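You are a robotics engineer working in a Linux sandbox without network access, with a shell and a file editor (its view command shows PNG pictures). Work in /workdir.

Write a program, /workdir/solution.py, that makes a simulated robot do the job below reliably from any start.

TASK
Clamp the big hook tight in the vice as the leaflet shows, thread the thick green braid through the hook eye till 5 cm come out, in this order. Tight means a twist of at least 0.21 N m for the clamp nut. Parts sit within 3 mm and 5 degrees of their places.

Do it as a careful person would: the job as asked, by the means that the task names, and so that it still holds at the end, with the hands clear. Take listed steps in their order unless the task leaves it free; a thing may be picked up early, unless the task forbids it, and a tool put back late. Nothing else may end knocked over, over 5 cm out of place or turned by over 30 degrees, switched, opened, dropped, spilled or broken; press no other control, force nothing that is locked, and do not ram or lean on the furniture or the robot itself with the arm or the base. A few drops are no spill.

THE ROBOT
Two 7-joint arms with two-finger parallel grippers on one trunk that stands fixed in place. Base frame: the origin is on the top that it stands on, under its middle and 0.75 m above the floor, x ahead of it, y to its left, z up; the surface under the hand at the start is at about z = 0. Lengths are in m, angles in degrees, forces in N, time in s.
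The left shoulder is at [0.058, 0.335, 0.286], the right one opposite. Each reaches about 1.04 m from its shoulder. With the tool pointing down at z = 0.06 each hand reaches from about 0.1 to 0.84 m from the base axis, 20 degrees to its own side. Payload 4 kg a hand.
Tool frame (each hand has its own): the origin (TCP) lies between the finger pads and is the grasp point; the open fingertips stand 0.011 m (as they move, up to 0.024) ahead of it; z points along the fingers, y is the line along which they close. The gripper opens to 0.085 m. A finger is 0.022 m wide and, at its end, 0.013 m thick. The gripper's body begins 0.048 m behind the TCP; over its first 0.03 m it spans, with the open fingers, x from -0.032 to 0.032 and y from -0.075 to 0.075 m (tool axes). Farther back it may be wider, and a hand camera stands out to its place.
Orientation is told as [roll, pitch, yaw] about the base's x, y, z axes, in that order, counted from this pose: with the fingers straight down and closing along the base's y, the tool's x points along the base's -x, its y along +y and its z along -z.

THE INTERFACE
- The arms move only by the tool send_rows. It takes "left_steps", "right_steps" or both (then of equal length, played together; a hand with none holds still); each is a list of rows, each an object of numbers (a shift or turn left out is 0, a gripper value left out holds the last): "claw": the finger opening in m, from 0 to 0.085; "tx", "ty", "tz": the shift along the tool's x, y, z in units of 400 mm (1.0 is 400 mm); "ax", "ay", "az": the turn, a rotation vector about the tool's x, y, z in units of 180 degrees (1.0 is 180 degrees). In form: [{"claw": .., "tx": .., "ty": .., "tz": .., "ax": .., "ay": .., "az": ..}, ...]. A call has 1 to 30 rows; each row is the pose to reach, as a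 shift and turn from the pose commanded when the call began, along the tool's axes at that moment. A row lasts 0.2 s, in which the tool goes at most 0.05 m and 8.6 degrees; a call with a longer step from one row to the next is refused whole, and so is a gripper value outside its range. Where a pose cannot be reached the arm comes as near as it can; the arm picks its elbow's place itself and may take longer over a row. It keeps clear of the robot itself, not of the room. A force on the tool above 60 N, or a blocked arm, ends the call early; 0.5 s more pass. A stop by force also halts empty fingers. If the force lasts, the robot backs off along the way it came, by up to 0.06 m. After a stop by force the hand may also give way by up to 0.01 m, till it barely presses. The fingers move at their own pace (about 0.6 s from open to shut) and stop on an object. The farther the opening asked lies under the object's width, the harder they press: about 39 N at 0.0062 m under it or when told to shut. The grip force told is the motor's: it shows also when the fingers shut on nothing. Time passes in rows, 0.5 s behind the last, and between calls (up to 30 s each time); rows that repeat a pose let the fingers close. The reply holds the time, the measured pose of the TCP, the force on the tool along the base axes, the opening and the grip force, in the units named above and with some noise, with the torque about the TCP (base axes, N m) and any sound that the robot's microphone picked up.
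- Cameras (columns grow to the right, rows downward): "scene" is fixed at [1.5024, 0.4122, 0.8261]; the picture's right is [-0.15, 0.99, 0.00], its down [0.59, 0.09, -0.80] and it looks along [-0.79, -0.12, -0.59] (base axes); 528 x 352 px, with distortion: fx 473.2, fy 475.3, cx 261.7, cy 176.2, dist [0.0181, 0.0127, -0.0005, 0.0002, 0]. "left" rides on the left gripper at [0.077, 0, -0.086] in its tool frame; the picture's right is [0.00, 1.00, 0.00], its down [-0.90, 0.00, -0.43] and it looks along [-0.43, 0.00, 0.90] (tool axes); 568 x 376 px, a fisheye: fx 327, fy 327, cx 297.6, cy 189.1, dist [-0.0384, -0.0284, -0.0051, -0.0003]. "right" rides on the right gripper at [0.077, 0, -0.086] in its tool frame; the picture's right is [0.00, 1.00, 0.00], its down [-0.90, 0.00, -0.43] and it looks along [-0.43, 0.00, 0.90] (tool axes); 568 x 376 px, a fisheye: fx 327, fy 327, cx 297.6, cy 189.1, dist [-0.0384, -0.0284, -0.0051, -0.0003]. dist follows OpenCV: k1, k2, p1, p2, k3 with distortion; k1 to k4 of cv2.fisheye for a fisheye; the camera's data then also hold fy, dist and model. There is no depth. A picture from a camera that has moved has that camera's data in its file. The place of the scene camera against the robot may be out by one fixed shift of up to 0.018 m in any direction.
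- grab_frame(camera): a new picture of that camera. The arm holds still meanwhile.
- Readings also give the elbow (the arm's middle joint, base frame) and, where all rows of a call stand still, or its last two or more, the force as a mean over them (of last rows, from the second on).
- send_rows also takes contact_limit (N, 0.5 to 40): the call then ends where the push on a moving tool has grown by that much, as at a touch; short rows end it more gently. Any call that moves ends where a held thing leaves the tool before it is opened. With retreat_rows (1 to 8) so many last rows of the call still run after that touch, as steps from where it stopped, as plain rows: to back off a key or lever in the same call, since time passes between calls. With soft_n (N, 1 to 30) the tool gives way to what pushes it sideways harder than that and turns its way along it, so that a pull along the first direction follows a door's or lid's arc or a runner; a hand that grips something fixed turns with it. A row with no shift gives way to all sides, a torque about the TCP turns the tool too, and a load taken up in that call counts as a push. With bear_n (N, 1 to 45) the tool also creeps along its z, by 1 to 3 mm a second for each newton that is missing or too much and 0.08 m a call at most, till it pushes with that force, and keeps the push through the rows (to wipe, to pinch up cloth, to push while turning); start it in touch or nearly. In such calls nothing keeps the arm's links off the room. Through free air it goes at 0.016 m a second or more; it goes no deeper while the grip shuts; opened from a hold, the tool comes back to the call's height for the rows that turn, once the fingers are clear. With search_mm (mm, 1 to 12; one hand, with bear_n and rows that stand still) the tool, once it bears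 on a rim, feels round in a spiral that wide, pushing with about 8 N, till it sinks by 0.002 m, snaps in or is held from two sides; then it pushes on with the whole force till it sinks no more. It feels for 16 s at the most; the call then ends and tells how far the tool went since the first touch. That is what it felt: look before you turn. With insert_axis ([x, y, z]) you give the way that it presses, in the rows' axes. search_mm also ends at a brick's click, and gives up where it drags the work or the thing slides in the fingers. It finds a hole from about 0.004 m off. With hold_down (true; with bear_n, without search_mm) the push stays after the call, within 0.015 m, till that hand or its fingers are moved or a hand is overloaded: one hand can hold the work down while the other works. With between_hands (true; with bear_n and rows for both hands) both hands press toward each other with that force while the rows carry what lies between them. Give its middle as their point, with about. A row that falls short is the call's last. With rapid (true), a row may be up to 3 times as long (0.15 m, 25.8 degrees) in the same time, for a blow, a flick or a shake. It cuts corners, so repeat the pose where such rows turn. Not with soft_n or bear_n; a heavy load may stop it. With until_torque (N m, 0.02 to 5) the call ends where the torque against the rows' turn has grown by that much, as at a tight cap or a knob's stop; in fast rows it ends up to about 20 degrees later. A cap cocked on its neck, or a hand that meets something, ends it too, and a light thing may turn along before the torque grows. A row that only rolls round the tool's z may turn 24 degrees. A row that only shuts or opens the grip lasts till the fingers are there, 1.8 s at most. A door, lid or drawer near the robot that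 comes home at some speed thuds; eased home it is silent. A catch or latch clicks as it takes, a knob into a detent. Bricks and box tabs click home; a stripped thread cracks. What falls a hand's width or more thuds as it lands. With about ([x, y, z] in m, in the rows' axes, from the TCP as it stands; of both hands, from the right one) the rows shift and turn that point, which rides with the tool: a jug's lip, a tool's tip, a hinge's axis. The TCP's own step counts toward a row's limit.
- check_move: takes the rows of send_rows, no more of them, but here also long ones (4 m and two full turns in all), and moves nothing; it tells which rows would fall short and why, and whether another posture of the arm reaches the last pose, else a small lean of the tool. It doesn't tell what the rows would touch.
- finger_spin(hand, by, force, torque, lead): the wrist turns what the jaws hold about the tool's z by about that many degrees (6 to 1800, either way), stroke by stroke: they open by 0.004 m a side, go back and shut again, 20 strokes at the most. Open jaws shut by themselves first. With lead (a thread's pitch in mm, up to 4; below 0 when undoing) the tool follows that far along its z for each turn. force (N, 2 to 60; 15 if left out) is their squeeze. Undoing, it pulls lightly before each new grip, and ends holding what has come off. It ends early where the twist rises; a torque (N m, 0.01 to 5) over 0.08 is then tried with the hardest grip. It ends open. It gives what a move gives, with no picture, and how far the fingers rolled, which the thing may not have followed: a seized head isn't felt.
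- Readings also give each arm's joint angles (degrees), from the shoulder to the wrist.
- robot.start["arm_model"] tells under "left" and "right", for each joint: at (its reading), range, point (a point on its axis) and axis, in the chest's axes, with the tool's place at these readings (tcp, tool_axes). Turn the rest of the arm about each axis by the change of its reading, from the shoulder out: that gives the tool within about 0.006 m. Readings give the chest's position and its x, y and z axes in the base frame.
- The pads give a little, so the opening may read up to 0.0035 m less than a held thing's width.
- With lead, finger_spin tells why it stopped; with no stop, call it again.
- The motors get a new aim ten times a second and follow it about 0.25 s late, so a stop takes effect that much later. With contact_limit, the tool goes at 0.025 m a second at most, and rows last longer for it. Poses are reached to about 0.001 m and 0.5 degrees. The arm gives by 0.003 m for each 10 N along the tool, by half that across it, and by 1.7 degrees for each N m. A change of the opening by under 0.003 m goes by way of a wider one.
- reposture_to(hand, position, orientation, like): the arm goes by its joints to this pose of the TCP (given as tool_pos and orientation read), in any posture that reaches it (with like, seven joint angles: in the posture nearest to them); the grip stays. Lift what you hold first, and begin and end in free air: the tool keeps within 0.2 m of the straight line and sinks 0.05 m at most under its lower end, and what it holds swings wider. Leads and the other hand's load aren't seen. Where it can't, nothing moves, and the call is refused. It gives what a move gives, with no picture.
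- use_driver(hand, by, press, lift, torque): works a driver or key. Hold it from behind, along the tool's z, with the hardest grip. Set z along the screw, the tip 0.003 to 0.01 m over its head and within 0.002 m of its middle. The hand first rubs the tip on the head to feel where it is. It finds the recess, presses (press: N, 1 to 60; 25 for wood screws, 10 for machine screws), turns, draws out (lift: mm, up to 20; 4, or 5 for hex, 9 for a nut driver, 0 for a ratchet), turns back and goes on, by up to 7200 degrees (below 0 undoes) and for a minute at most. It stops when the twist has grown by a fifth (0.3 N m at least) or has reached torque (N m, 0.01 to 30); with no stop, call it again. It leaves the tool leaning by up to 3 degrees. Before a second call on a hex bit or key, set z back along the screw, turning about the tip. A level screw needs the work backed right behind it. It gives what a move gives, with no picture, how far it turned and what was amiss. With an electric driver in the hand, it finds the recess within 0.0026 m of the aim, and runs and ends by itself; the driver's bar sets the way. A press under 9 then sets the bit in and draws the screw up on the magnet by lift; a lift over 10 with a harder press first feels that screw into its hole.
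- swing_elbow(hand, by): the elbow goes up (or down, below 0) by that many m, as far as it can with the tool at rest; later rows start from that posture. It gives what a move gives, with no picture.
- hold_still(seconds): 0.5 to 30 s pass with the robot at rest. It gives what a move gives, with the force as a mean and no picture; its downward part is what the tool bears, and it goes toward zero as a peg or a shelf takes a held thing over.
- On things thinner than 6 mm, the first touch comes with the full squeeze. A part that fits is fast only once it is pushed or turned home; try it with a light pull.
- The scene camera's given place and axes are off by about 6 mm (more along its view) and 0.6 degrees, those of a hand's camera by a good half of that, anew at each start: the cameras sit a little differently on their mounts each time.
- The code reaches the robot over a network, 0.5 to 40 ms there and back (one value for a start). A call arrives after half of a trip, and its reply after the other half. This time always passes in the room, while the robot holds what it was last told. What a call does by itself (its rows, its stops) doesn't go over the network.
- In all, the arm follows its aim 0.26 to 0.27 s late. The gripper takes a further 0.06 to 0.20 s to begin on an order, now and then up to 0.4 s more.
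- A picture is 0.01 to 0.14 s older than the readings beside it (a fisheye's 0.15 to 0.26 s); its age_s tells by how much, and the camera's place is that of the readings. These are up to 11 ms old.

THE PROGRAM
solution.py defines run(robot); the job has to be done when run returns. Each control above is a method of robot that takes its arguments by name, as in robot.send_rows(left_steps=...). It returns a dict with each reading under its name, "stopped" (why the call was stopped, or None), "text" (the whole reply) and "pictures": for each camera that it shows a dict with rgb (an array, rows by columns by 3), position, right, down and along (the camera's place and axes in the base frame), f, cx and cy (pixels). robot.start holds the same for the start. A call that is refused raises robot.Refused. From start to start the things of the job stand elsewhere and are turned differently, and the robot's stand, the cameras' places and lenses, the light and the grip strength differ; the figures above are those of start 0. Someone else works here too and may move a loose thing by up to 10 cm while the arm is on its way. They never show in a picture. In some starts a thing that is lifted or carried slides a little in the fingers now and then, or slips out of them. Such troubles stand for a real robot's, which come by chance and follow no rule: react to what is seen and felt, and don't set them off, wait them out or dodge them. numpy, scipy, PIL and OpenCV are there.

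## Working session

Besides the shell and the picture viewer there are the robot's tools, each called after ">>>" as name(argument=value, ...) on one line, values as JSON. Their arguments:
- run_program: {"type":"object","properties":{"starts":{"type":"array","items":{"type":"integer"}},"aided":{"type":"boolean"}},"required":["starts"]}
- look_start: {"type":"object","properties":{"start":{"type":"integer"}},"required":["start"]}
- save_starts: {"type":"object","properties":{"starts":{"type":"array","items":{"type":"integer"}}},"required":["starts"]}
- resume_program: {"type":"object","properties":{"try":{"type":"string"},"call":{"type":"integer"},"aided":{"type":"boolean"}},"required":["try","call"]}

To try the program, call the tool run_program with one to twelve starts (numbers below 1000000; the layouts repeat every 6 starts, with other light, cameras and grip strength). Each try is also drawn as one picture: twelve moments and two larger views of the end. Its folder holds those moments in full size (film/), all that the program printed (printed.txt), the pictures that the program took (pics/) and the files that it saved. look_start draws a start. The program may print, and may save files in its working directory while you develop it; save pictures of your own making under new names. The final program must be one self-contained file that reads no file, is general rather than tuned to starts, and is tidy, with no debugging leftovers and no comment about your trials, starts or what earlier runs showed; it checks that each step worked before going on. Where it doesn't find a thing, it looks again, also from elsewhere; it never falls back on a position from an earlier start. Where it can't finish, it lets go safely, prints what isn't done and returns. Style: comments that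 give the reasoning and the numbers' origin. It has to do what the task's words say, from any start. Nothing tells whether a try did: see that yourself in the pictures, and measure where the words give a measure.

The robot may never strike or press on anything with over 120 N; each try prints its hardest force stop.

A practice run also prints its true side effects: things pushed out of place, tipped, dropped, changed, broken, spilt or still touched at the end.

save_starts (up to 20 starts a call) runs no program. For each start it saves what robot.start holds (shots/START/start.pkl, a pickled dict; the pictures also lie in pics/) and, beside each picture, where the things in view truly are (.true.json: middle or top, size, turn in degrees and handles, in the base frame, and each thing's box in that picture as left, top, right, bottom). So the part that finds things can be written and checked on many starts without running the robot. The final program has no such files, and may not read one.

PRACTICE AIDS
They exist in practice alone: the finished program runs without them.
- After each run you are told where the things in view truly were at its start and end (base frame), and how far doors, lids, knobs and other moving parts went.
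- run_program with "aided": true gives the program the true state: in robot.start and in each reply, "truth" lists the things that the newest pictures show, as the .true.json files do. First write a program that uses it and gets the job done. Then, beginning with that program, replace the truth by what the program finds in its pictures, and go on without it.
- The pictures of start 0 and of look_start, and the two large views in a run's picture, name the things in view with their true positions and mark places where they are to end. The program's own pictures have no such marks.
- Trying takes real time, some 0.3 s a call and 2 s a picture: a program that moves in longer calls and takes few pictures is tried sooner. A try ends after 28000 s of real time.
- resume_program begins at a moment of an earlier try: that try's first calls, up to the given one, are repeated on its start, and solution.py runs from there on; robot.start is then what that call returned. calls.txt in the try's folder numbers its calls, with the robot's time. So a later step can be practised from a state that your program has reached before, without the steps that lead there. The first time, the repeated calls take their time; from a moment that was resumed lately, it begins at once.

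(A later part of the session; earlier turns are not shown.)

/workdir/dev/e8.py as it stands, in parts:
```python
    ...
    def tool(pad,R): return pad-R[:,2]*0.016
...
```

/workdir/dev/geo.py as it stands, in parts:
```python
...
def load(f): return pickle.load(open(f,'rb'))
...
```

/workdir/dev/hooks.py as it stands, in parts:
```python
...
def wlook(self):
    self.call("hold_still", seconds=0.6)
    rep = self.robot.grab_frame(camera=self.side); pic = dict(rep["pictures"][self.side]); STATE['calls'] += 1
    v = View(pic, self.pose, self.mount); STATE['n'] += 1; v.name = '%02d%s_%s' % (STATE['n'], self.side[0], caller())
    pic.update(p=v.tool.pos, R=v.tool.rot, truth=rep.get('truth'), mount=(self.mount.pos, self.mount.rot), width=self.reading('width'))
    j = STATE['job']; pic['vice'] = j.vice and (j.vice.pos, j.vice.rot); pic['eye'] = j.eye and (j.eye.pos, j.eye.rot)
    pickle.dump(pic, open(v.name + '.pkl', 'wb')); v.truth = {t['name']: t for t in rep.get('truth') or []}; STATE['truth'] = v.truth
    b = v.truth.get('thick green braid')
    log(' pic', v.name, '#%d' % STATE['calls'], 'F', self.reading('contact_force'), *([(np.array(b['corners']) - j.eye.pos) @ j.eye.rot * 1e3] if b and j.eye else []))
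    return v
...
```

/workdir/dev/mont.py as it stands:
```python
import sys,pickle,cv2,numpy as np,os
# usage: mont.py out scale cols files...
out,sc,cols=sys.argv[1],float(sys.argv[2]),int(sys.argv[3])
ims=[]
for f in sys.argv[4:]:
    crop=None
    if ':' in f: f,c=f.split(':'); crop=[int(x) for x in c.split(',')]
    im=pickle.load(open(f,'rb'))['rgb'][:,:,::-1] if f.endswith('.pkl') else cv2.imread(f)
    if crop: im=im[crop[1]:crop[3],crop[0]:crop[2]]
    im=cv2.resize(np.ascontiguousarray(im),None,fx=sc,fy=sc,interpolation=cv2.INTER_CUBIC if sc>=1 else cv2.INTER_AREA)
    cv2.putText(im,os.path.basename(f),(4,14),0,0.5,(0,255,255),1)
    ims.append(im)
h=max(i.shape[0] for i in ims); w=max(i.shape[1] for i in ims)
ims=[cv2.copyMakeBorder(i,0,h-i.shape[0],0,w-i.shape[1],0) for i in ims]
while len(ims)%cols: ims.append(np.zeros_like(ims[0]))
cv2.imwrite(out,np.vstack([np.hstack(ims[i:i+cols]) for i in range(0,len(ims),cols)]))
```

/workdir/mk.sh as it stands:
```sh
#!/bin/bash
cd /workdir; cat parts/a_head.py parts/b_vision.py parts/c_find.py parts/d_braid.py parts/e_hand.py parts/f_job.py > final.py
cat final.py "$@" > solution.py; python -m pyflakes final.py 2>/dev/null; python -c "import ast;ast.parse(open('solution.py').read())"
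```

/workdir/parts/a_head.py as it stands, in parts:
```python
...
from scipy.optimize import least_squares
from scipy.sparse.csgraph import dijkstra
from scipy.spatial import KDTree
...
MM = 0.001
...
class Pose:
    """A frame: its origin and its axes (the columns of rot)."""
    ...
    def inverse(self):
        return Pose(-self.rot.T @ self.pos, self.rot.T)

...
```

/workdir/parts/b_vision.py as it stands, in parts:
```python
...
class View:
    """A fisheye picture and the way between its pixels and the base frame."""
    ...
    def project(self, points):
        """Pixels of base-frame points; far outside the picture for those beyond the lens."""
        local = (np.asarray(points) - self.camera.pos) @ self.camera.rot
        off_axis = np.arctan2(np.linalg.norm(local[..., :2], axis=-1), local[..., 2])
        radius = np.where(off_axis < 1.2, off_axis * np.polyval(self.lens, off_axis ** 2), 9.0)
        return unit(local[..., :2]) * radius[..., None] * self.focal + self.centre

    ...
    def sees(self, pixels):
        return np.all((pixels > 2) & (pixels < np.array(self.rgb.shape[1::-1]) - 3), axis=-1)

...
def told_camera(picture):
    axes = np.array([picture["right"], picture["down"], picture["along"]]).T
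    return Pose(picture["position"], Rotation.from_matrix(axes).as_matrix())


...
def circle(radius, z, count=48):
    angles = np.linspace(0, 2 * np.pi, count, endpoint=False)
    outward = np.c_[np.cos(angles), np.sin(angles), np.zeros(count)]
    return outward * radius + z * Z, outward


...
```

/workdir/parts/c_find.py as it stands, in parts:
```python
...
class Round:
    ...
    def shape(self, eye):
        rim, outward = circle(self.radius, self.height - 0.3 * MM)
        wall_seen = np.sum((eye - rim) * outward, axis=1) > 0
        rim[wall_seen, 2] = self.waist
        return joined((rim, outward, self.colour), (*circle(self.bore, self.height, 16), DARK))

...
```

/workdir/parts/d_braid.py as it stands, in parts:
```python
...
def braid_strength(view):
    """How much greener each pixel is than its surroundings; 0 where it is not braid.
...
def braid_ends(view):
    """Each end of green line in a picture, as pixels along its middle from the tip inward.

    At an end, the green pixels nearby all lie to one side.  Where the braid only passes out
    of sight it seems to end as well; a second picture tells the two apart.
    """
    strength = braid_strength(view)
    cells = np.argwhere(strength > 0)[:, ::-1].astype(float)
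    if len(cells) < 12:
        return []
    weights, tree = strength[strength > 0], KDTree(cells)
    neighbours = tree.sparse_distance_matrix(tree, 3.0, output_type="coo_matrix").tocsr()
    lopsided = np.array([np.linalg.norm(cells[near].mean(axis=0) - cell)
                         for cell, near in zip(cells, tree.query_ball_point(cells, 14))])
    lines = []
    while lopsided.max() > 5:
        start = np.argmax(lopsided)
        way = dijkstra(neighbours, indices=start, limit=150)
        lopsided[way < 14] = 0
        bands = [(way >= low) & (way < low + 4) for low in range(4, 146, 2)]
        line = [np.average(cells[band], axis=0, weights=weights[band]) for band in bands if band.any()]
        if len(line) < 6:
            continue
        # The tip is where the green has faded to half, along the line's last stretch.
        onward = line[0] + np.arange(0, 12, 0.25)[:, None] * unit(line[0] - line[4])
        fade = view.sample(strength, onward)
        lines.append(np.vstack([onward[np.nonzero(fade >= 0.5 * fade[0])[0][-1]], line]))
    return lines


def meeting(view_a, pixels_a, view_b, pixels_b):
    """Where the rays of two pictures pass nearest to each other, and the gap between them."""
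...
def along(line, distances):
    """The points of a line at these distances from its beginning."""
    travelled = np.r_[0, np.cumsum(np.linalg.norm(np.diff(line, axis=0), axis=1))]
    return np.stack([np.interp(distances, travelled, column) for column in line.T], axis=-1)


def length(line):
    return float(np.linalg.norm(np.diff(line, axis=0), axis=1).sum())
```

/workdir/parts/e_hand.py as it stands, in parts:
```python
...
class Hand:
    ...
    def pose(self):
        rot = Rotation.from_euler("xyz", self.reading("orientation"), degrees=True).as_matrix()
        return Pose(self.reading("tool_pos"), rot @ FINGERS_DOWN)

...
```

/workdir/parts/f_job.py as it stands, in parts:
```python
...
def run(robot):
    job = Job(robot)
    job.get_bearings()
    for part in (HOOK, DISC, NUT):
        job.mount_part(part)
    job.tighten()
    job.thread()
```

```bash
cd /workdir; cat runs/014_start2?/printed.txt | head -30; grep -v "^  #" runs/014_start20/log.txt | cut -c1-200
```

```text
 pic 01l_get_bearings #6 F [ 0.4 -0.5  0.7]
 pic 02l_calibrate #10 F [-0.7  0.3  0.5]
 pic 03l_calibrate #13 F [ 0.6  0.  -0.1]
 pic 04l_calibrate #16 F [-1.2  0.2 -0.5]
 pic 05l_calibrate #19 F [ 0.1 -0.5 -0.6]
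 pic 06l_calibrate #22 F [ 0.2  0.1 -0.5]
 pic 07l_calibrate #25 F [ 0.5  0.5 -0.9]
 pic 08l_calibrate #28 F [-0.4 -0.2  0.7]
 MOUNT 962 [ 3.72 -0.46  0.87]
STEP calibrate  -> Pose[470.09 152.07   0.  ] yaw 45.0 #28
 pic 09r_calibrate #33 F [ 0.2  0.6 -0.9]
 pic 10r_calibrate #36 F [-0.5 -0.8  0.3]
 pic 11r_calibrate #39 F [ 0.2 -0.5  0.4]
 pic 12r_calibrate #42 F [-0.8  0.1 -0.9]
 pic 13r_calibrate #45 F [-0.2 -0.1 -0.4]
 pic 14r_calibrate #48 F [ 0.   0.2 -0.5]
 pic 15r_calibrate #51 F [ 0.3  0.5 -0.3]
 MOUNT 791 [-0.17 -0.14  3.  ]
STEP calibrate  -> Pose[470.11 152.07   0.  ] yaw 44.8 #51
STEP get_bearings  -> None #53
 pic 16l_survey #56 F [-0.2 -0.1  0.5]
 pic 17l_survey #59 F [-0.5  0.1 -0.1]
 FIT fit_lying big hook share 0.71 at [204.24 -52.92  23.  ] moved [ 0.28 -0.38 -0.  ] tilt 0.0 yaw 45.1 err [1.07 0.65 0.  ] true tilt 0
STEP search big hook -> Pose[651.88 259.16  23.  ] yaw 45.1 #59
 pic 18l_pick #62 F [0.  0.1 0.7]
 FIT fit_lying big hook share 0.76 at [202.85 -52.62  19.88] moved [-1.4   0.31 -3.12] tilt 4.5 yaw 45.0 err [-0.14 -0.13 -3.12] true tilt 0
STEP pick big hook -> Pose[62.04 18.83 22.11] yaw -179.9 #68
 pic 19l_put #71 F [-0.2  0.   0.1]
 FIT fit_held big hook share 0.77 at [  0.08   0.01 106.31] moved [1.31 0.77 1.78] tilt 2.5 yaw 45.0 err [0.33 0.62 1.31] true tilt 4
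STEP put big hook -> True #76
STEP let_go big hook -> None #78
 pic 20l_inspect #80 F [-0.6  0.2  0. ]
 pic 21l_inspect #83 F [-0.3  0.7  0.4]
 FIT fit_seated big hook share 0.62 at [-0.38 -0.99 79.  ] moved [-0.38 -0.99  1.  ] tilt 0.6 yaw 45.8 err [ 0.32 -0.01  1.  ] true tilt 0
STEP inspect big hook -> Pose[470.52 151.1   79.  ] yaw 45.8 #83
STEP mount_part big hook -> None #83
 pic 22l_survey #86 F [-0.4 -0.4  0.9]
 pic 23l_survey #89 F [-0.2  0.1  0.3]
 FIT fit_lying clamp disc share 0.91 at [351.24 -53.65   6.76] moved [ 1.59  0.86 -2.24] tilt 0.0 yaw 0.0 err [ 1.29  0.64 -2.24] true tilt 0
STEP search clamp disc -> Pose[756.29 362.64   6.76] yaw 0.0 #89
 pic 24l_pick #93 F [ 0.1 -0.6  0. ]
 FIT fit_lying clamp disc share 0.95 at [350.72 -53.67   9.24] moved [-0.37 -0.37  2.49] tilt 0.0 yaw 2.2 err [0.93 0.26 0.24] true tilt 0
STEP pick clamp disc -> Pose[-0.26  0.71 23.68] yaw 0.0 #97
 pic 25l_put #101 F [-0.2 -0.3 -1. ]
 FIT fit_held clamp disc share 0.84 at [ -0.36   3.44 122.4 ] moved [-1.16  0.67 -1.35] tilt 0.3 yaw 0.0 err [-0.6   0.24 -1.6 ] true tilt 0
STEP put clamp disc -> True #106
STEP let_go clamp disc -> None #108
 pic 26l_inspect #110 F [ 0.  -0.4  0.1]
 pic 27l_inspect #113 F [ 0.3 -0.4  0.6]
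 FIT fit_seated clamp disc share 0.74 at [ 0.41 -0.96 79.83] moved [ 0.96 -0.39 -0.17] tilt 0.0 yaw 0.0 err [ 0.05 -0.32 -0.17] true tilt 0
STEP inspect clamp disc -> Pose[471.05 151.68  79.83] yaw 0.0 #113
STEP mount_part clamp disc -> None #113
 pic 28l_survey #116 F [-0.3 -0.3 -0.8]
 pic 29l_survey #119 F [0.3 0.  0.2]
 FIT fit_lying clamp nut share 0.91 at [422.38 -53.52   5.35] moved [ 2.86  1.87 -3.65] tilt 0.0 yaw 0.0 err [ 1.47  1.06 -4.15] true tilt 0
STEP search clamp nut -> Pose[806.47 413.06   5.35] yaw 0.0 #119
 pic 30l_pick #123 F [ 0.2 -0.6  0. ]
 FIT fit_lying clamp nut share 1.00 at [420.14 -53.12   7.  ] moved [-1.99 -1.1   1.65] tilt 0.0 yaw 5.9 err [-0.4  -0.24 -2.5 ] true tilt 0
STEP pick clamp nut -> Pose[-0.86 -0.26 28.23] yaw 0.1 #129
 pic 31l_put #133 F [-0.4  0.6 -0.1]
 FIT fit_held clamp nut share 0.81 at [  0.86   1.48 123.52] moved [ 0.37 -0.32  0.84] tilt 0.3 yaw -0.2 err [-0.35 -0.27 -0.98] true tilt 0
STEP put clamp nut -> True #138
STEP let_go clamp nut -> None #140
 pic 32l_inspect #142 F [ 0.1  0.4 -0.4]
 pic 33l_inspect #145 F [ 0.2 -0.6 -0.2]
 FIT fit_seated clamp nut share 0.91 at [ 0.14 -0.41 98.93] moved [ 0.38 -0.19 -1.07] tilt 0.0 yaw 0.0 err [ 0.47 -0.12 -0.57] true tilt 0
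STEP inspect clamp nut -> Pose[470.47 151.88  98.93] yaw 0.0 #145
STEP mount_part clamp nut -> None #145
STEP let_go clamp nut -> None #157
 pic 34l_inspect #159 F [0.  0.8 0.7]
 pic 35l_inspect #162 F [0.3 0.5 0.3]
 FIT fit_seated clamp nut share 0.89 at [ 0.07 -0.28 91.15] moved [ 0.25 -0.14 -8.85] tilt 0.0 yaw 0.0 err [ 0.34 -0.08 -1.35] true tilt 0
STEP inspect clamp nut -> Pose[470.34 151.92  91.15] yaw 0.0 #162
STEP tighten  -> None #162
 pic 36l_find_eye #165 F [ 0.1 -0.1 -0.8]
 pic 37l_find_eye #168 F [ 0.3  0.6 -0.1]
STEP find_eye  -> None #168
 pic 38l_survey #172 F [ 0.2 -0.5  0.5] [[360.85  64.06 -57.33]
 [121.86  85.39 -68.33]
 [126.79  50.74 -68.33]
 [360.85  64.06 -57.33]]
 pic 39l_survey #175 F [-0.1  0.   0. ] [[360.85  64.06 -57.33]
 [121.86  85.39 -68.33]
 [126.79  50.74 -68.33]
 [360.85  64.06 -57.33]]
STEP search_braid  -> line [743.98 489.11  25.39] .. [716.   460.56  25.39] len 40.0 #175
 pic 40l_pick_braid #179 F [-0.1  0.7  0.3] [[360.85  64.06 -57.33]
 [121.86  85.39 -68.33]
 [126.79  50.74 -68.33]
 [360.85  64.06 -57.33]]
 pic 41l_pick_braid #182 F [ 0.4 -0.7 -0.6] [[360.85  64.06 -57.33]
 [121.86  85.39 -68.33]
 [126.79  50.74 -68.33]
 [360.85  64.06 -57.33]]
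STEP pick_braid  -> True #189
 pic 42l_measure_stub #193 F [0.3 0.1 0.2] [[234.29  98.77 -68.33]
 [ 96.39  55.7   56.67]
 [134.55  21.74  70.67]
 [234.29  98.77 -68.33]]
 pic 43r_measure_stub #195 F [ 0.1 -0.1  0.5] [[234.29  98.77 -68.33]
 [ 96.39  55.7   56.67]
 [134.55  21.74  70.67]
 [234.29  98.77 -68.33]]
STEP measure_stub  -> line [33.41 -2.95 25.59] .. [11.7  -0.02 15.13] len 24.9 #196
 pic 44l_feed #203 F [ 0.6  0.1 -0.5] [[234.29  98.77 -68.33]
 [ -7.55  60.7  -44.33]
 [ -1.22   7.67   1.67]
 [234.29  98.77 -68.33]]
 pic 45l_feed #206 F [0.5 0.3 1.1] [[234.29  98.77 -68.33]
 [ -3.32  40.9  -52.33]
 [  1.6  -17.79  -5.33]
 [234.29  98.77 -68.33]]
STEP feed  -> line [551.28 181.36  73.94] .. [532.54 196.53  76.77] len 24.9 #206
 pic 46r_hand_over #211 F [-0.1  0.3  0.3] [[234.29  98.77 -68.33]
 [ -3.32  40.9  -52.33]
 [  1.6  -17.79  -5.33]
 [234.29  98.77 -68.33]]
 pic 47l_hand_over #217 F [-0.2 -0.1  0.4] [[234.29  98.77 -68.33]
 [ -3.32  40.9  -52.33]
 [  1.6  -17.79  -5.33]
 [234.29  98.77 -68.33]]
 pic 48l_hand_over #220 F [-0.4  0.  -0.2] [[234.29  98.77 -68.33]
 [ -3.32  40.9  -52.33]
 [  1.6  -17.79  -5.33]
 [234.29  98.77 -68.33]]
 pic 49r_hand_over #223 F [-0.6  1.   0. ] [[234.29  98.77 -68.33]
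 [ -1.91  42.32 -54.33]
 [  2.31 -18.5   -5.33]
 [234.29  98.77 -68.33]]
 pic 50l_hand_over #225 F [-0.4  0.   0.9] [[234.29  98.77 -68.33]
 [ -1.91  42.32 -54.33]
 [  2.31 -18.5   -5.33]
 [234.29  98.77 -68.33]]
 pic 51l_hand_over #229 F [0.  0.  0.2] [[234.29  98.77 -68.33]
 [  0.21  37.37 -63.33]
 [  2.31 -18.5   -5.33]
 [234.29  98.77 -68.33]]
 pic 52l_hand_over #232 F [-0.6 -0.5  0.5] [[235.    98.06 -68.33]
 [ -2.64 -16.37  -9.33]
 [ -1.96 -73.65 -26.33]
 [235.    98.06 -68.33]]
 pic 53l_hand_over #235 F [-0.4  0.4 -0.9] [[235.    98.06 -68.33]
 [ -4.05  -7.89 -16.33]
 [  0.88 -43.95 -54.33]
 [235.    98.06 -68.33]]
 pic 54l_hand_over #239 F [-0.6  0.4  0.4] [[235.    98.06 -68.33]
 [ -7.59  -8.59 -21.33]
 [  0.18 -33.34 -67.33]
 [235.    98.06 -68.33]]
 pic 55r_hand_over #242 F [-0.1  0.5 -0.2] [[235.    98.06 -68.33]
 [ -7.59  -8.59 -21.33]
 [  0.18 -33.34 -67.33]
 [235.    98.06 -68.33]]
 pic 56r_hand_over #245 F [ 2.2 -1.8  2.8] [[235.    98.06 -68.33]
 [ -7.59  -8.59 -21.33]
 [  0.18 -33.34 -67.33]
 [235.    98.06 -68.33]]
STEP hand_over  -> None #247
STEP thread  -> None #247
```

View /workdir/runs/014_start20/film.png

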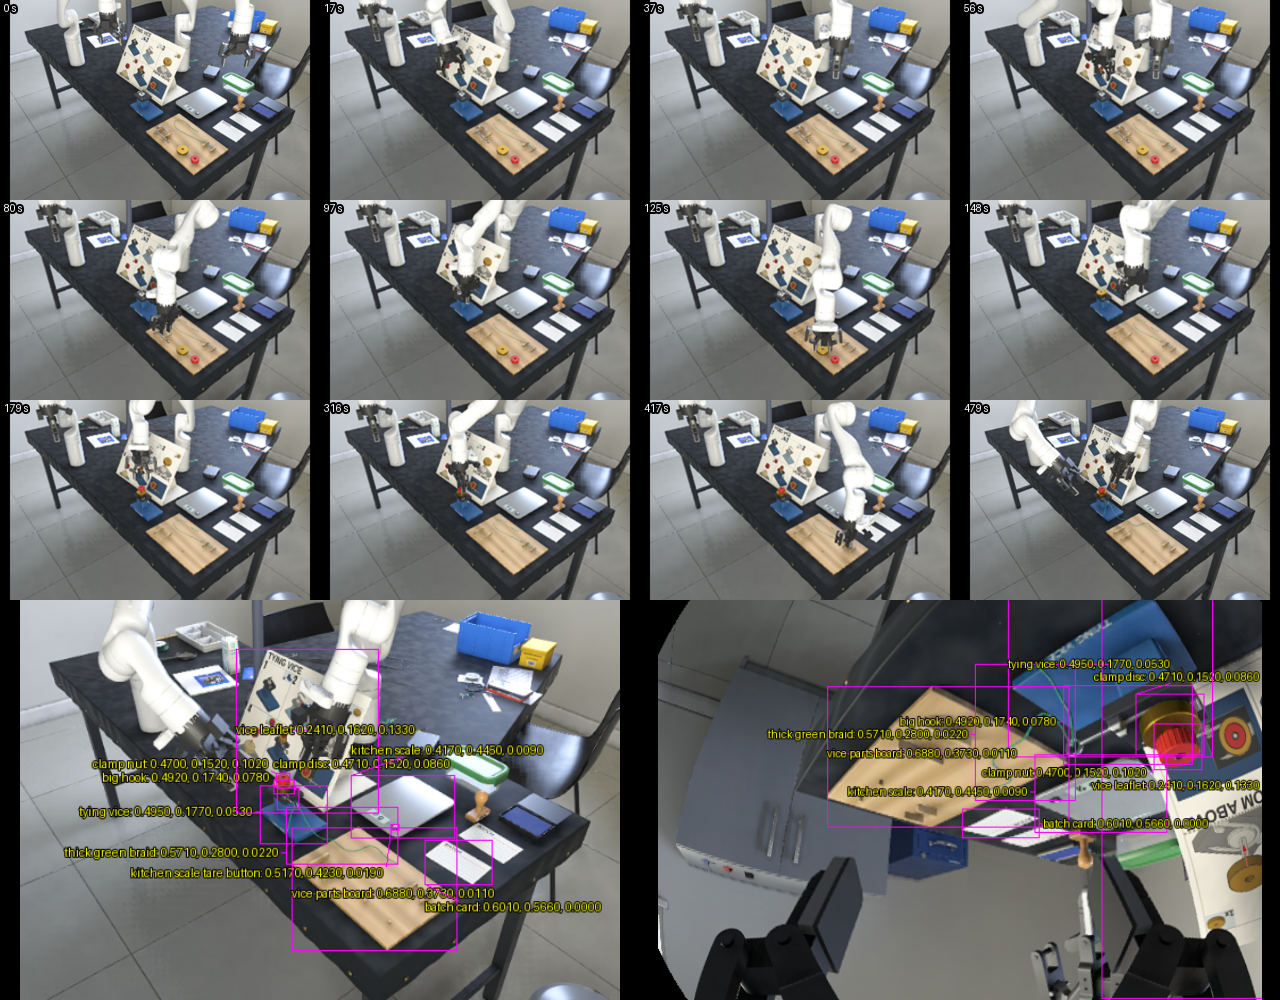

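```bash
cd /workdir; sed -i "s/\[(np.array(b\['corners'\]) - j.eye.pos) @ j.eye.rot \* 1e3\]/[((np.array(b['corners'][:-1]) - j.eye.pos) @ j.eye.rot * 1e3).round(1).tolist()]/" dev/hooks.py
for s in 20 21 22 23; do echo == $s; grep -E "tighten l|hand_over r send|feed l" runs/014_start$s/log.txt | sed -E 's/ +/ /g' | cut -c1-220 | awk 'NR>2' | grep -vE "F \[ ?-?[01]\.[0-9]* +-?[01]\.[0-9]* +-?[01]\.[0-9]* ?\].*q7 -?[0-9.]+ $" ; done; grep -E "STEP|FIT" runs/014_start21/log.txt | sed -n 4,40p | cut -c1-170
```

```text
== 20
 #152 tighten l finger 372.8 [ -0.25 -0.27 120.4 ] [ 0.3 -0.5 -9.8] F [-0.7 0.4 -0.7] T [ 0. 0. -0.02] w 0.0454 0.1 q7 131.0 the twist at the wrist rose to the torque asked for 
 #154 tighten l send_r 374.9 [ -0.18 -0.34 120.4 ] [ 0.2 -0.6 -10.4] F [-0.4 0.4 0.9] T [-0.25 0.03 -0.21] w 0.03 33.7 q7 131.5 stopped in row 3 (left hand): the torque grew by the amount asked; the commanded pose is now
 #221 hand_over r send_r 456.8 [ 72.27 -51.36 82.6 ] [-35.6 -54.5 155.3] F [-1.1 1.3 0. ] T [ 0. -0.02 0. ] w 0.0 29.3 q7 -32.9 stopped in row 4 (right hand): the force on the tool changed by as much as was asked; the co
 #243 hand_over r send_r 475.2 [ 43.85 -50.5 108.4 ] [ 0. -40.4 85. ] F [ 2.6 -3.2 1.8] T [0. 0.15 0.2 ] w 0.0851 0.0 q7 -70.0 
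== 21
 #182 tighten l finger 411.9 [ -0.35 0.81 119.7 ] [-0.3 -0.1 6.8] F [-0.1 -0.2 0.2] T [-0.01 0.02 -0.02] w 0.0454 0.1 q7 117.7 the twist at the wrist rose to the torque asked for 
 #184 tighten l send_r 414.0 [ -0.42 0.74 119.7 ] [-0.3 -0.1 6.3] F [ 0.1 -1.3 0.5] T [ 0.34 0.03 -0.24] w 0.0303 30.8 q7 118.2 stopped in row 3 (left hand): the torque grew by the amount asked; the commanded pose is now
 #251 hand_over r send_r 497.0 [ 73.01 -53.92 85.8 ] [-35.5 -54.4 155. ] F [-1.5 -0.1 0.4] T [-0.03 -0.03 0.02] w 0.0002 27.2 q7 -33.2 stopped in row 4 (right hand): the force on the tool changed by as much as was asked;
 #273 hand_over r send_r 516.8 [ 42.75 -54.26 107.1 ] [ 0.3 -39.9 84.2] F [ 2.6 -2.1 1.9] T [0.06 0.09 0.04] w 0.0854 0.0 q7 -69.8 
== 22
 #157 tighten l finger 376.6 [ -0.45 0.46 121.6 ] [-0.3 -1.2 -1.1] F [ 0.7 0.4 -0.8] T [ 0. 0. -0.01] w 0.0455 0.0 q7 123.8 the twist at the wrist rose to the torque asked for 
 #159 tighten l send_r 381.1 [ -0.52 0.53 121.5 ] [-0.2 -1.1 -6.3] F [ 1.4 -0.4 -0.3] T [ 0.26 -0.07 -0.31] w 0.0301 31.2 q7 128.2 stopped in row 7 (left hand): the torque grew by the amount asked; the commanded pose is 
 #249 hand_over r send_r 483.6 [ 44.1 -51.29 108.6 ] [ 0. -40.4 84.8] F [ 3.5 -3. 3.1] T [0.02 0.12 0.14] w 0.0853 0.1 q7 -69.6 
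== 23
 #153 tighten l finger 376.6 [ -0.13 0.02 119.1 ] [ -0.1 0.6 -13.1] F [-0.4 0. 0.2] T [-0.02 0.02 0.01] w 0.0457 0.1 q7 134.7 the twist at the wrist rose to the torque asked for 
 #155 tighten l send_r 379.0 [ -0.2 0.09 119. ] [ -0.1 0.6 -13.4] F [ 1.1 -0.2 0.7] T [-0.02 -0.01 -0.23] w 0.0302 29.5 q7 135.0 stopped in row 3 (left hand): the torque grew by the amount asked; the commanded pose is no
 #223 hand_over r send_r 465.5 [ 70.59 -52.3 83.4 ] [-36.6 -54.8 156.2] F [-0.9 0.1 1.1] T [-0.02 0. 0. ] w 0.0 25.7 q7 -31.9 stopped in row 4 (right hand): the force on the tool changed by as much as was asked; the comm
 #245 hand_over r send_r 485.8 [ 43.29 -46.79 109.8 ] [ -0.3 -39.7 84.8] F [ 3.7 -3.6 0.5] T [0. 0. 0.2] w 0.0853 0.0 q7 -69.9 
 FIT fit_lying big hook share 0.76 at [174.3  -59.96  23.  ] moved [-0.06 -0.12 -0.  ] tilt 0.0 yaw 43.7 err [0.51 0.48 0.  ] true tilt 0
STEP search big hook -> Pose[635.92 232.4   23.  ] yaw 43.7 #59
 FIT fit_lying big hook share 0.73 at [174.7  -58.77  17.69] moved [ 0.38  1.2  -5.31] tilt 0.3 yaw 43.1 err [-0.05  1.6  -5.31] true tilt 0
STEP pick big hook -> Pose[61.97 20.43 19.02] yaw 179.8 #68
 FIT fit_held big hook share 0.52 at [ -0.61  -0.76 110.34] moved [-1.27 -1.46  5.09] tilt 2.7 yaw 45.9 err [ 0.42 -0.6  -0.66] true tilt 0
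STEP put big hook -> True #76
STEP let_go big hook -> None #78
 FIT fit_seated big hook share 0.54 at [ 0.21  1.29 77.86] moved [ 0.21  1.29 -0.14] tilt 1.0 yaw 43.2 err [-0.06  1.02 -0.14] true tilt 0
STEP inspect big hook -> Pose[469.36 152.94  77.86] yaw 43.2 #83
STEP mount_part big hook -> None #83
 FIT fit_lying clamp disc share 0.89 at [321.6  -63.35   6.84] moved [ 1.37  0.52 -2.16] tilt 0.0 yaw 0.0 err [ 0.69 -0.05 -2.16] true tilt 0
STEP search clamp disc -> Pose[742.69 333.95   6.84] yaw 0.0 #89
 FIT fit_lying clamp disc share 0.91 at [321.17 -62.77   8.54] moved [-0.71  0.1   1.7 ] tilt 0.0 yaw -0.1 err [-0.03  0.05 -0.46] true tilt 0
STEP pick clamp disc -> Pose[-0.03  0.11 21.96] yaw -0.1 #99
STEP put RAISED Trouble('stopped in row 7 (left hand): the held thing left the tool; the commanded pose is now the measured one')
STEP let_go clamp disc -> None #102
 FIT fit_seated clamp disc share 0.12 at [ 0.94  2.19 79.31] moved [-0.88  2.21 -0.69] tilt 0.0 yaw -0.1 err [-271.75 -179.91   70.31] true tilt 0
STEP inspect clamp disc -> None #107
 FIT fit_lying clamp disc share 0.89 at [320.   -62.32   7.87] moved [ 0.86  0.13 -1.13] tilt 0.0 yaw 0.0 err [-0.18 -0.46 -1.13] true tilt 0
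STEP search clamp disc -> Pose[740.82 333.54   7.87] yaw 0.0 #113
 FIT fit_lying clamp disc share 0.91 at [319.92 -62.65   8.51] moved [ 0.18 -0.29  0.64] tilt 0.0 yaw -0.1 err [-0.   -0.74 -0.49] true tilt 0
STEP pick clamp disc -> Pose[ 0.1   0.44 22.29] yaw -0.4 #123
 FIT fit_held clamp disc share 0.92 at [ -1.77   0.14 122.69] moved [-0.63  0.16 -0.02] tilt 0.2 yaw -0.2 err [-0.23 -0.28 -0.31] true tilt 0
STEP put clamp disc -> True #132
STEP let_go clamp disc -> None #134
 FIT fit_seated clamp disc share 0.77 at [ 0.87 -0.79 80.34] moved [1.17 0.06 0.34] tilt 0.0 yaw -0.1 err [ 0.29 -0.07  0.34] true tilt 0
STEP inspect clamp disc -> Pose[471.29 151.93  80.34] yaw -0.1 #139
STEP mount_part clamp disc -> None #139
 FIT fit_lying clamp nut share 0.90 at [390.69 -63.84   7.34] moved [ 1.17  0.65 -1.66] tilt 0.0 yaw 0.0 err [ 0.98 -0.64 -2.16] true tilt 0
STEP search clamp nut -> Pose[791.98 382.36   7.34] yaw 0.0 #145
 FIT fit_lying clamp nut share 1.00 at [390.03 -63.19   8.15] moved [-0.92  0.05  0.81] tilt 0.0 yaw 3.7 err [ 0.05 -0.65 -1.35] true tilt 0
STEP pick clamp nut -> Pose[-1.05 -0.22 26.31] yaw -0.0 #155
 FIT fit_held clamp nut share 0.78 at [ -1.09  -1.34 125.19] moved [-0.2  -0.5  -0.04] tilt 0.6 yaw -0.0 err [-0.7   0.15 -1.31] true tilt 0
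STEP put clamp nut -> True #164
STEP let_go clamp nut -> None #166
 FIT fit_seated clamp nut share 0.94 at [ 0.32 -0.57 99.63] moved [ 0.63 -0.18 -0.37] tilt 0.0 yaw -0.1 err [ 0.75 -0.3   0.13] true tilt 0
STEP inspect clamp nut -> Pose[470.75 151.7   99.63] yaw -0.1 #171
```

```bash
cd /workdir; r=runs/014_start20; python dev/mont.py v/a.png 0.85 4 $r/42*.pkl $r/43*.pkl $r/45*.pkl $r/46*.pkl $r/47*.pkl $r/48*.pkl $r/49*.pkl $r/51*.pkl $r/52*.pkl $r/54*.pkl $r/55*.pkl $r/56*.pkl
```

```text
(no output)
```

View /workdir/v/a.png

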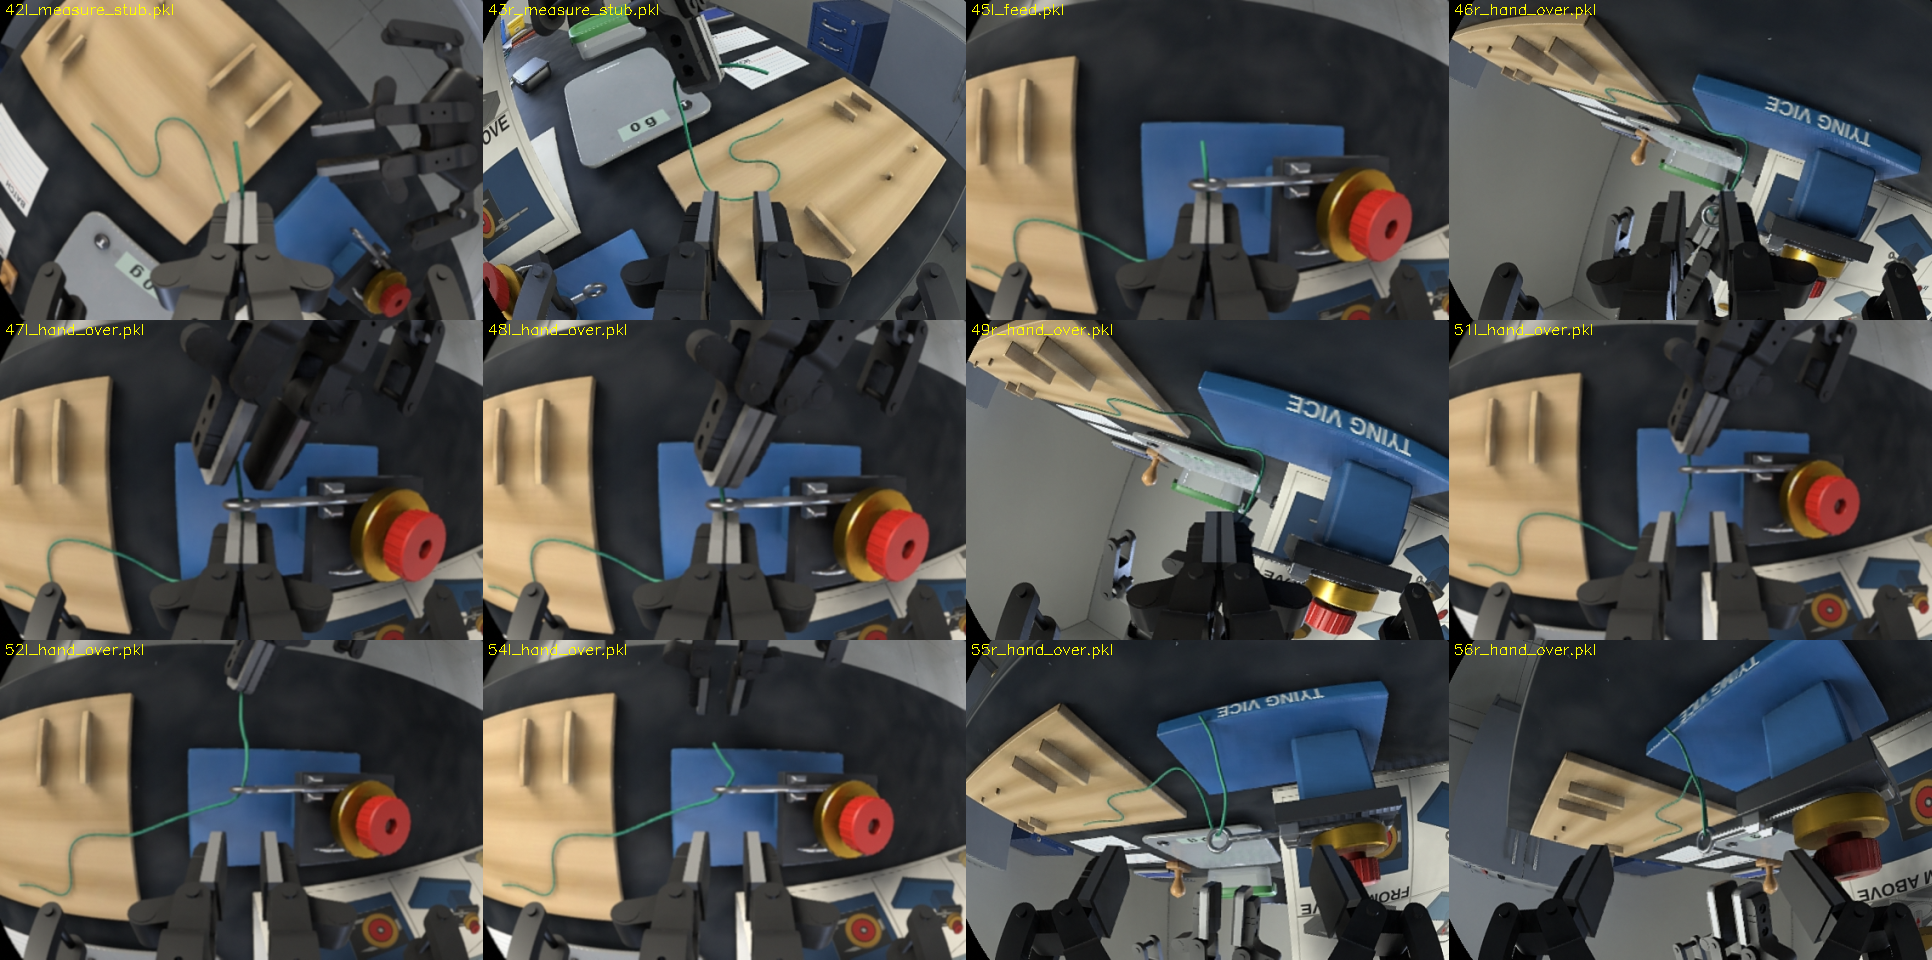

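```bash
cd /workdir; python - <<'EOF'
s=open('parts/d_braid.py').read()
s=s.replace("limit=150)","limit=204)").replace("range(4, 146, 2)","range(4, 200, 2)")
s=s.rstrip('\n')+'''


def ends_in_space(first, second):
    """The ends of the braid that both pictures show, as lines in the base frame, tip first.

    From the tip on, each pixel of the first line is paired with the pixel of the second whose
    ray meets its own nearest to the point before.  Lines that are not the same soon part.
    """
    ends, others = [], [along(line, np.arange(0, length(line), 0.5)) for line in braid_ends(second)]
    for line in braid_ends(first):
        for other in others:
            tip, gap = meeting(first, line[0], second, other[0])
            if gap > 2.5 * MM or np.linalg.norm(first.project(tip) - line[0]) > 5:
                continue
            end = [tip]
            for pixel in along(line, np.arange(2, length(line), 2)):
                points, gaps = meeting(first, pixel, second, other)
                steps = np.linalg.norm(points - end[-1], axis=1)
                best = np.argmin(gaps + 0.15 * steps)
                if gaps[best] > 1.5 * MM or steps[best] > 8 * MM:
                    break
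                end.append(points[best])
            if len(end) >= 7:
                ends.append(savgol_filter(end, 7, 1, axis=0))
    return ends


'''
open('parts/d_braid.py','w').write(s)
s=open('parts/a_head.py').read().replace('from scipy.sparse','from scipy.signal import savgol_filter\nfrom scipy.sparse'); open('parts/a_head.py','w').write(s)
EOF
cat > dev/off.py <<'EOF'
import sys,pickle,time,glob,os
exec(''.join(open(f'/workdir/parts/{n}.py').read() for n in('a_head','b_vision','c_find','d_braid','e_hand','f_job')))
np.set_printoptions(precision=2,suppress=True,linewidth=200)
def V(run,n,mount=None):
    f=glob.glob(f'/workdir/runs/{run}/{n}*.pkl')[0]; p=pickle.load(open(f,'rb')); tool=Pose(p['p'],p['R'])
    mount=mount or (Pose(*p['mount']) if 'mount' in p else tool.inverse()@told_camera(p)); v=View(p,tool,mount); v.mount=mount; v.truth=p['truth']; v.name=run[4:]+' '+os.path.basename(f)[:-4]
    v.vice=p.get('vice') and Pose(*p['vice']); v.eye=p.get('eye') and Pose(*p['eye']); return v
def VS(run,key): return [V(run,os.path.basename(f)[:-4]) for f in sorted(glob.glob(f'/workdir/runs/{run}/*{key}*.pkl'),key=lambda f:int(os.path.basename(f).split('_')[0][:-1]))]
def TR(v,name):
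    for t in v.truth or []:
        if t['name']==name: return t
def overlay(v,shape,pose,sc=3,pad=25,size=None):
    P,N,C=shape(pose.inverse()(v.camera.pos)); return marks(v,pose(P),sc,pad,size)
def marks(v,P,sc=3,pad=25,size=None):
    px=v.project(P); px=px[v.sees(px)]
    if not len(px): return np.zeros((10,10,3),np.uint8)
    a=np.maximum(px.min(0)-pad,0).astype(int); b=(px.max(0)+pad).astype(int)
    im=v.rgb[a[1]:b[1],a[0]:b[0],::-1]
    if size: sc=size/max(im.shape[:2])
    im=cv2.resize(np.ascontiguousarray(im),None,fx=sc,fy=sc,interpolation=cv2.INTER_CUBIC)
    for q in (px-a+0.5)*sc-0.5: cv2.circle(im,tuple(np.rint(q).astype(int).tolist()),1,(255,0,255),-1)
    cv2.putText(im,getattr(v,'name',''),(2,12),0,0.45,(0,255,255),1)
    return im
def plain(v,sc=1):
    im=cv2.resize(v.rgb[:,:,::-1].copy(),None,fx=sc,fy=sc,interpolation=cv2.INTER_AREA); cv2.putText(im,v.name,(2,12),0,0.45,(0,255,255),1); return im
def draw(v,lines=None):
    im=plain(v); im[braid_strength(v)>0]=(0,255,255)
    for l in (braid_ends(v) if lines is None else lines):
        cv2.polylines(im,[np.rint(l).astype(np.int32)],False,(0,0,255),1); cv2.circle(im,tuple(np.rint(l[0]).astype(int).tolist()),5,(255,0,255),1)
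    return im
def sheet(ims,cols,out='/workdir/v/a.png'):
    h=max(i.shape[0] for i in ims); w=max(i.shape[1] for i in ims)
    ims=[cv2.copyMakeBorder(i,0,h-i.shape[0],0,w-i.shape[1],0) for i in ims]
    while len(ims)%cols: ims.append(np.zeros_like(ims[0]))
    cv2.imwrite(out,np.vstack([np.hstack(ims[i:i+cols]) for i in range(0,len(ims),cols)]))
EOF
cat > dev/t15.py <<'EOF'
exec(open('dev/off.py').read()); ims=[]
f=lambda e,fr:'%s L%.0f'%(np.round(fr.inverse()(e[0])*1e3,1),length(e)*1e3)
for s in range(20,24):
    r=f'014_start{s}'; sv=VS(r,'survey')[-2:]; pb=VS(r,'pick_braid'); ms=VS(r,'measure'); ho=VS(r,'hand_over'); eye=ho[-1].eye; t=time.time()
    T=lambda v:Pose(max(TR(v,'thick green braid')['corners'],key=lambda c:c[0]))
    print(s,'survey',*[f(e,T(sv[0])) for e in ends_in_space(*sv)]); 
    E=ends_in_space(*pb[::-1]); print('  hover',*[f(e,T(pb[0]))+' z35 %.1f'%(along(e,0.035)[2]*1e3) for e in E])
    print('  stub',*[f(e,ms[0].tool) for e in ends_in_space(*ms)])
    for a,b in((-2,-3),(-1,-3),(-2,-1)):
        E=ends_in_space(ho[a],ho[b]); print('  final',a,b,*[f(e,eye)+' near %.0f'%(np.linalg.norm(e-eye.pos,axis=1).min()*1e3) for e in E])
    print('  truth',eye.inverse()(TR(ho[-1],'thick green braid')['corners'][2])*1e3,'%.1fs'%(time.time()-t))
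    if s>21: ims+=[draw(v) for v in ho[-3:]]
sheet(ims,3)
EOF
python dev/t15.py
```

```text
20 survey [-3.2 -4.1  4.5] L224 [-114.7  -66.   -11.6] L192
  hover [ 0.1 -0.1 -1.6] L67 z35 18.2
  stub [11.7 -0.2 14.8] L24 [  10.9 -148.8  137.6] L196 [33.4 -2.9 25.6] L25 [ -2.3  -8.4 117.3] L27 [ 8.2 -7.9 16.7] L30
  final -2 -3 [ -0.7 -33.9 -66.1] L75 near 10 [-0.8 -2.5 -1.9] L74 near 3 [234.8  97.6 -69.8] L157 near 209 [ -5.4  -1.4 -31.9] L17 near 15
  final -1 -3 [ 6.6  4.9 -5.4] L75 near 10 [-1.3 -2.2 -2.2] L139 near 3 [ -0.6 -33.8 -66.9] L115 near 10
  final -2 -1 [ -1.  -33.2 -66.6] L81 near 7 [ 0.4 -0.7 -2.7] L38 near 3 [141.5  44.4 -69. ] L32 near 133
  truth [  0.18 -33.34 -67.33] 4.6s
21 survey [-2.3 -3.3  3.7] L213 [-115.3  -62.5  -10.8] L141
  hover [ 0.9 -0.5  1.3] L64 z35 22.3
  stub [  -0.9 -123.4  138.1] L95 [  6.3 -11.3  19.5] L37 [34.3 -4.5 22.3] L24 [11.3  0.2 16.1] L25
  final -2 -3 [ 2.6  3.8 -3.8] L199 near 6 [-0.2 -3.7 -1.3] L49 near 4 [205.8  91.2 -68.5] L84 near 171 [  2.    4.9 -12.2] L191 near 13 [-1.3 -4.5 -8.7] L44 near 10 [130.7  48.5 -69. ] L34 near 146
  final -1 -3 [  9.6 -25.7  -0.1] L104 near 16 [117.7  39.3 -38.6] L64 near 130 [ -4.5  -5.4 -31. ] L118 near 17
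  final -2 -1 [  0.7 -29.9 -64.4] L151 near 9 [ 1.5  0.9 -2.6] L50 near 3 [208.8  94.2 -70.5] L103 near 152 [ 11.7  12.8 -15.1] L55 near 17 [  0.5 -15.2  -5.1] L274 near 16 [ -7.1 -20.8  -2.2] L269 near 21 [128.1  78.3 -73.8] L11 near 167
  truth [  2.15 -31.8  -66.73] 4.6s
22 survey [-1.1 -1.   1.9] L224 [-118.8  -56.5  -11.2] L194
  hover [1.4 0.3 2.7] L57 z35 21.6
  stub [  7.4 -11.2  16. ] L50 [   6.4 -140.5  139.2] L105 [11.4  0.1 12.8] L25 [32.3 -4.1 25.3] L25
  final -2 -3 [ 3.4  4.6 -3.8] L207 near 7 [221.9  97.1 -68.2] L83 near 187 [  1.3   4.9 -12.3] L202 near 13
  final -1 -3 [ -0.2 -32.1 -66.4] L104 near 6 [222.2  97.5 -68.9] L71 near 191 [  8.  -27.    2.6] L117 near 14 [  4.4   5.7 -11.1] L76 near 13
  final -2 -1 [ -1.6 -31.7 -64.2] L70 near 15 [-14.2 -41.4  10.6] L257 near 24 [ 1.5  0.7 -2.4] L57 near 3 [223.4  98.4 -69. ] L105 near 161 [ 12.6  12.3 -15.2] L55 near 19 [  0.5 -16.6  -4.8] L253 near 17 [-1.1  0.3 -9.9] L45 near 10 [ -9.9 -24.6  -1.1] L221 near 24 [-4.  -7.7 -7.8] L52 near 11
  truth [ -0.32 -32.66 -66.8 ] 5.1s
23 survey [-1.8 -1.4  1.8] L221 [-117.4  -62.6   -9.8] L187
  hover [-0.4 -0.2 -0.5] L60 z35 20.4
  stub [11.4  0.3 13. ] L25 [33.4 -3.5 23.8] L25 [  6.6 -11.8  16.2] L42 [  17.9 -134.7  143.1] L88
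  final -2 -3 [ 3.1  3.2 -3.7] L129 near 6 [-0.4 -5.3 -0.8] L74 near 5 [227.5  84.  -68.8] L80 near 180
  final -1 -3 [-0.7 -1.5 -1.8] L102 near 2 [131.5  37.  -42. ] L47 near 143
  final -2 -1 [ 2.6  1.8 -3.2] L88 near 4 [-10.4 -40.1   6.4] L205 near 25 [ -6.9 -31.4   2.2] L228 near 25
  truth [  0.07 -34.12 -68.2 ] 3.7s
```

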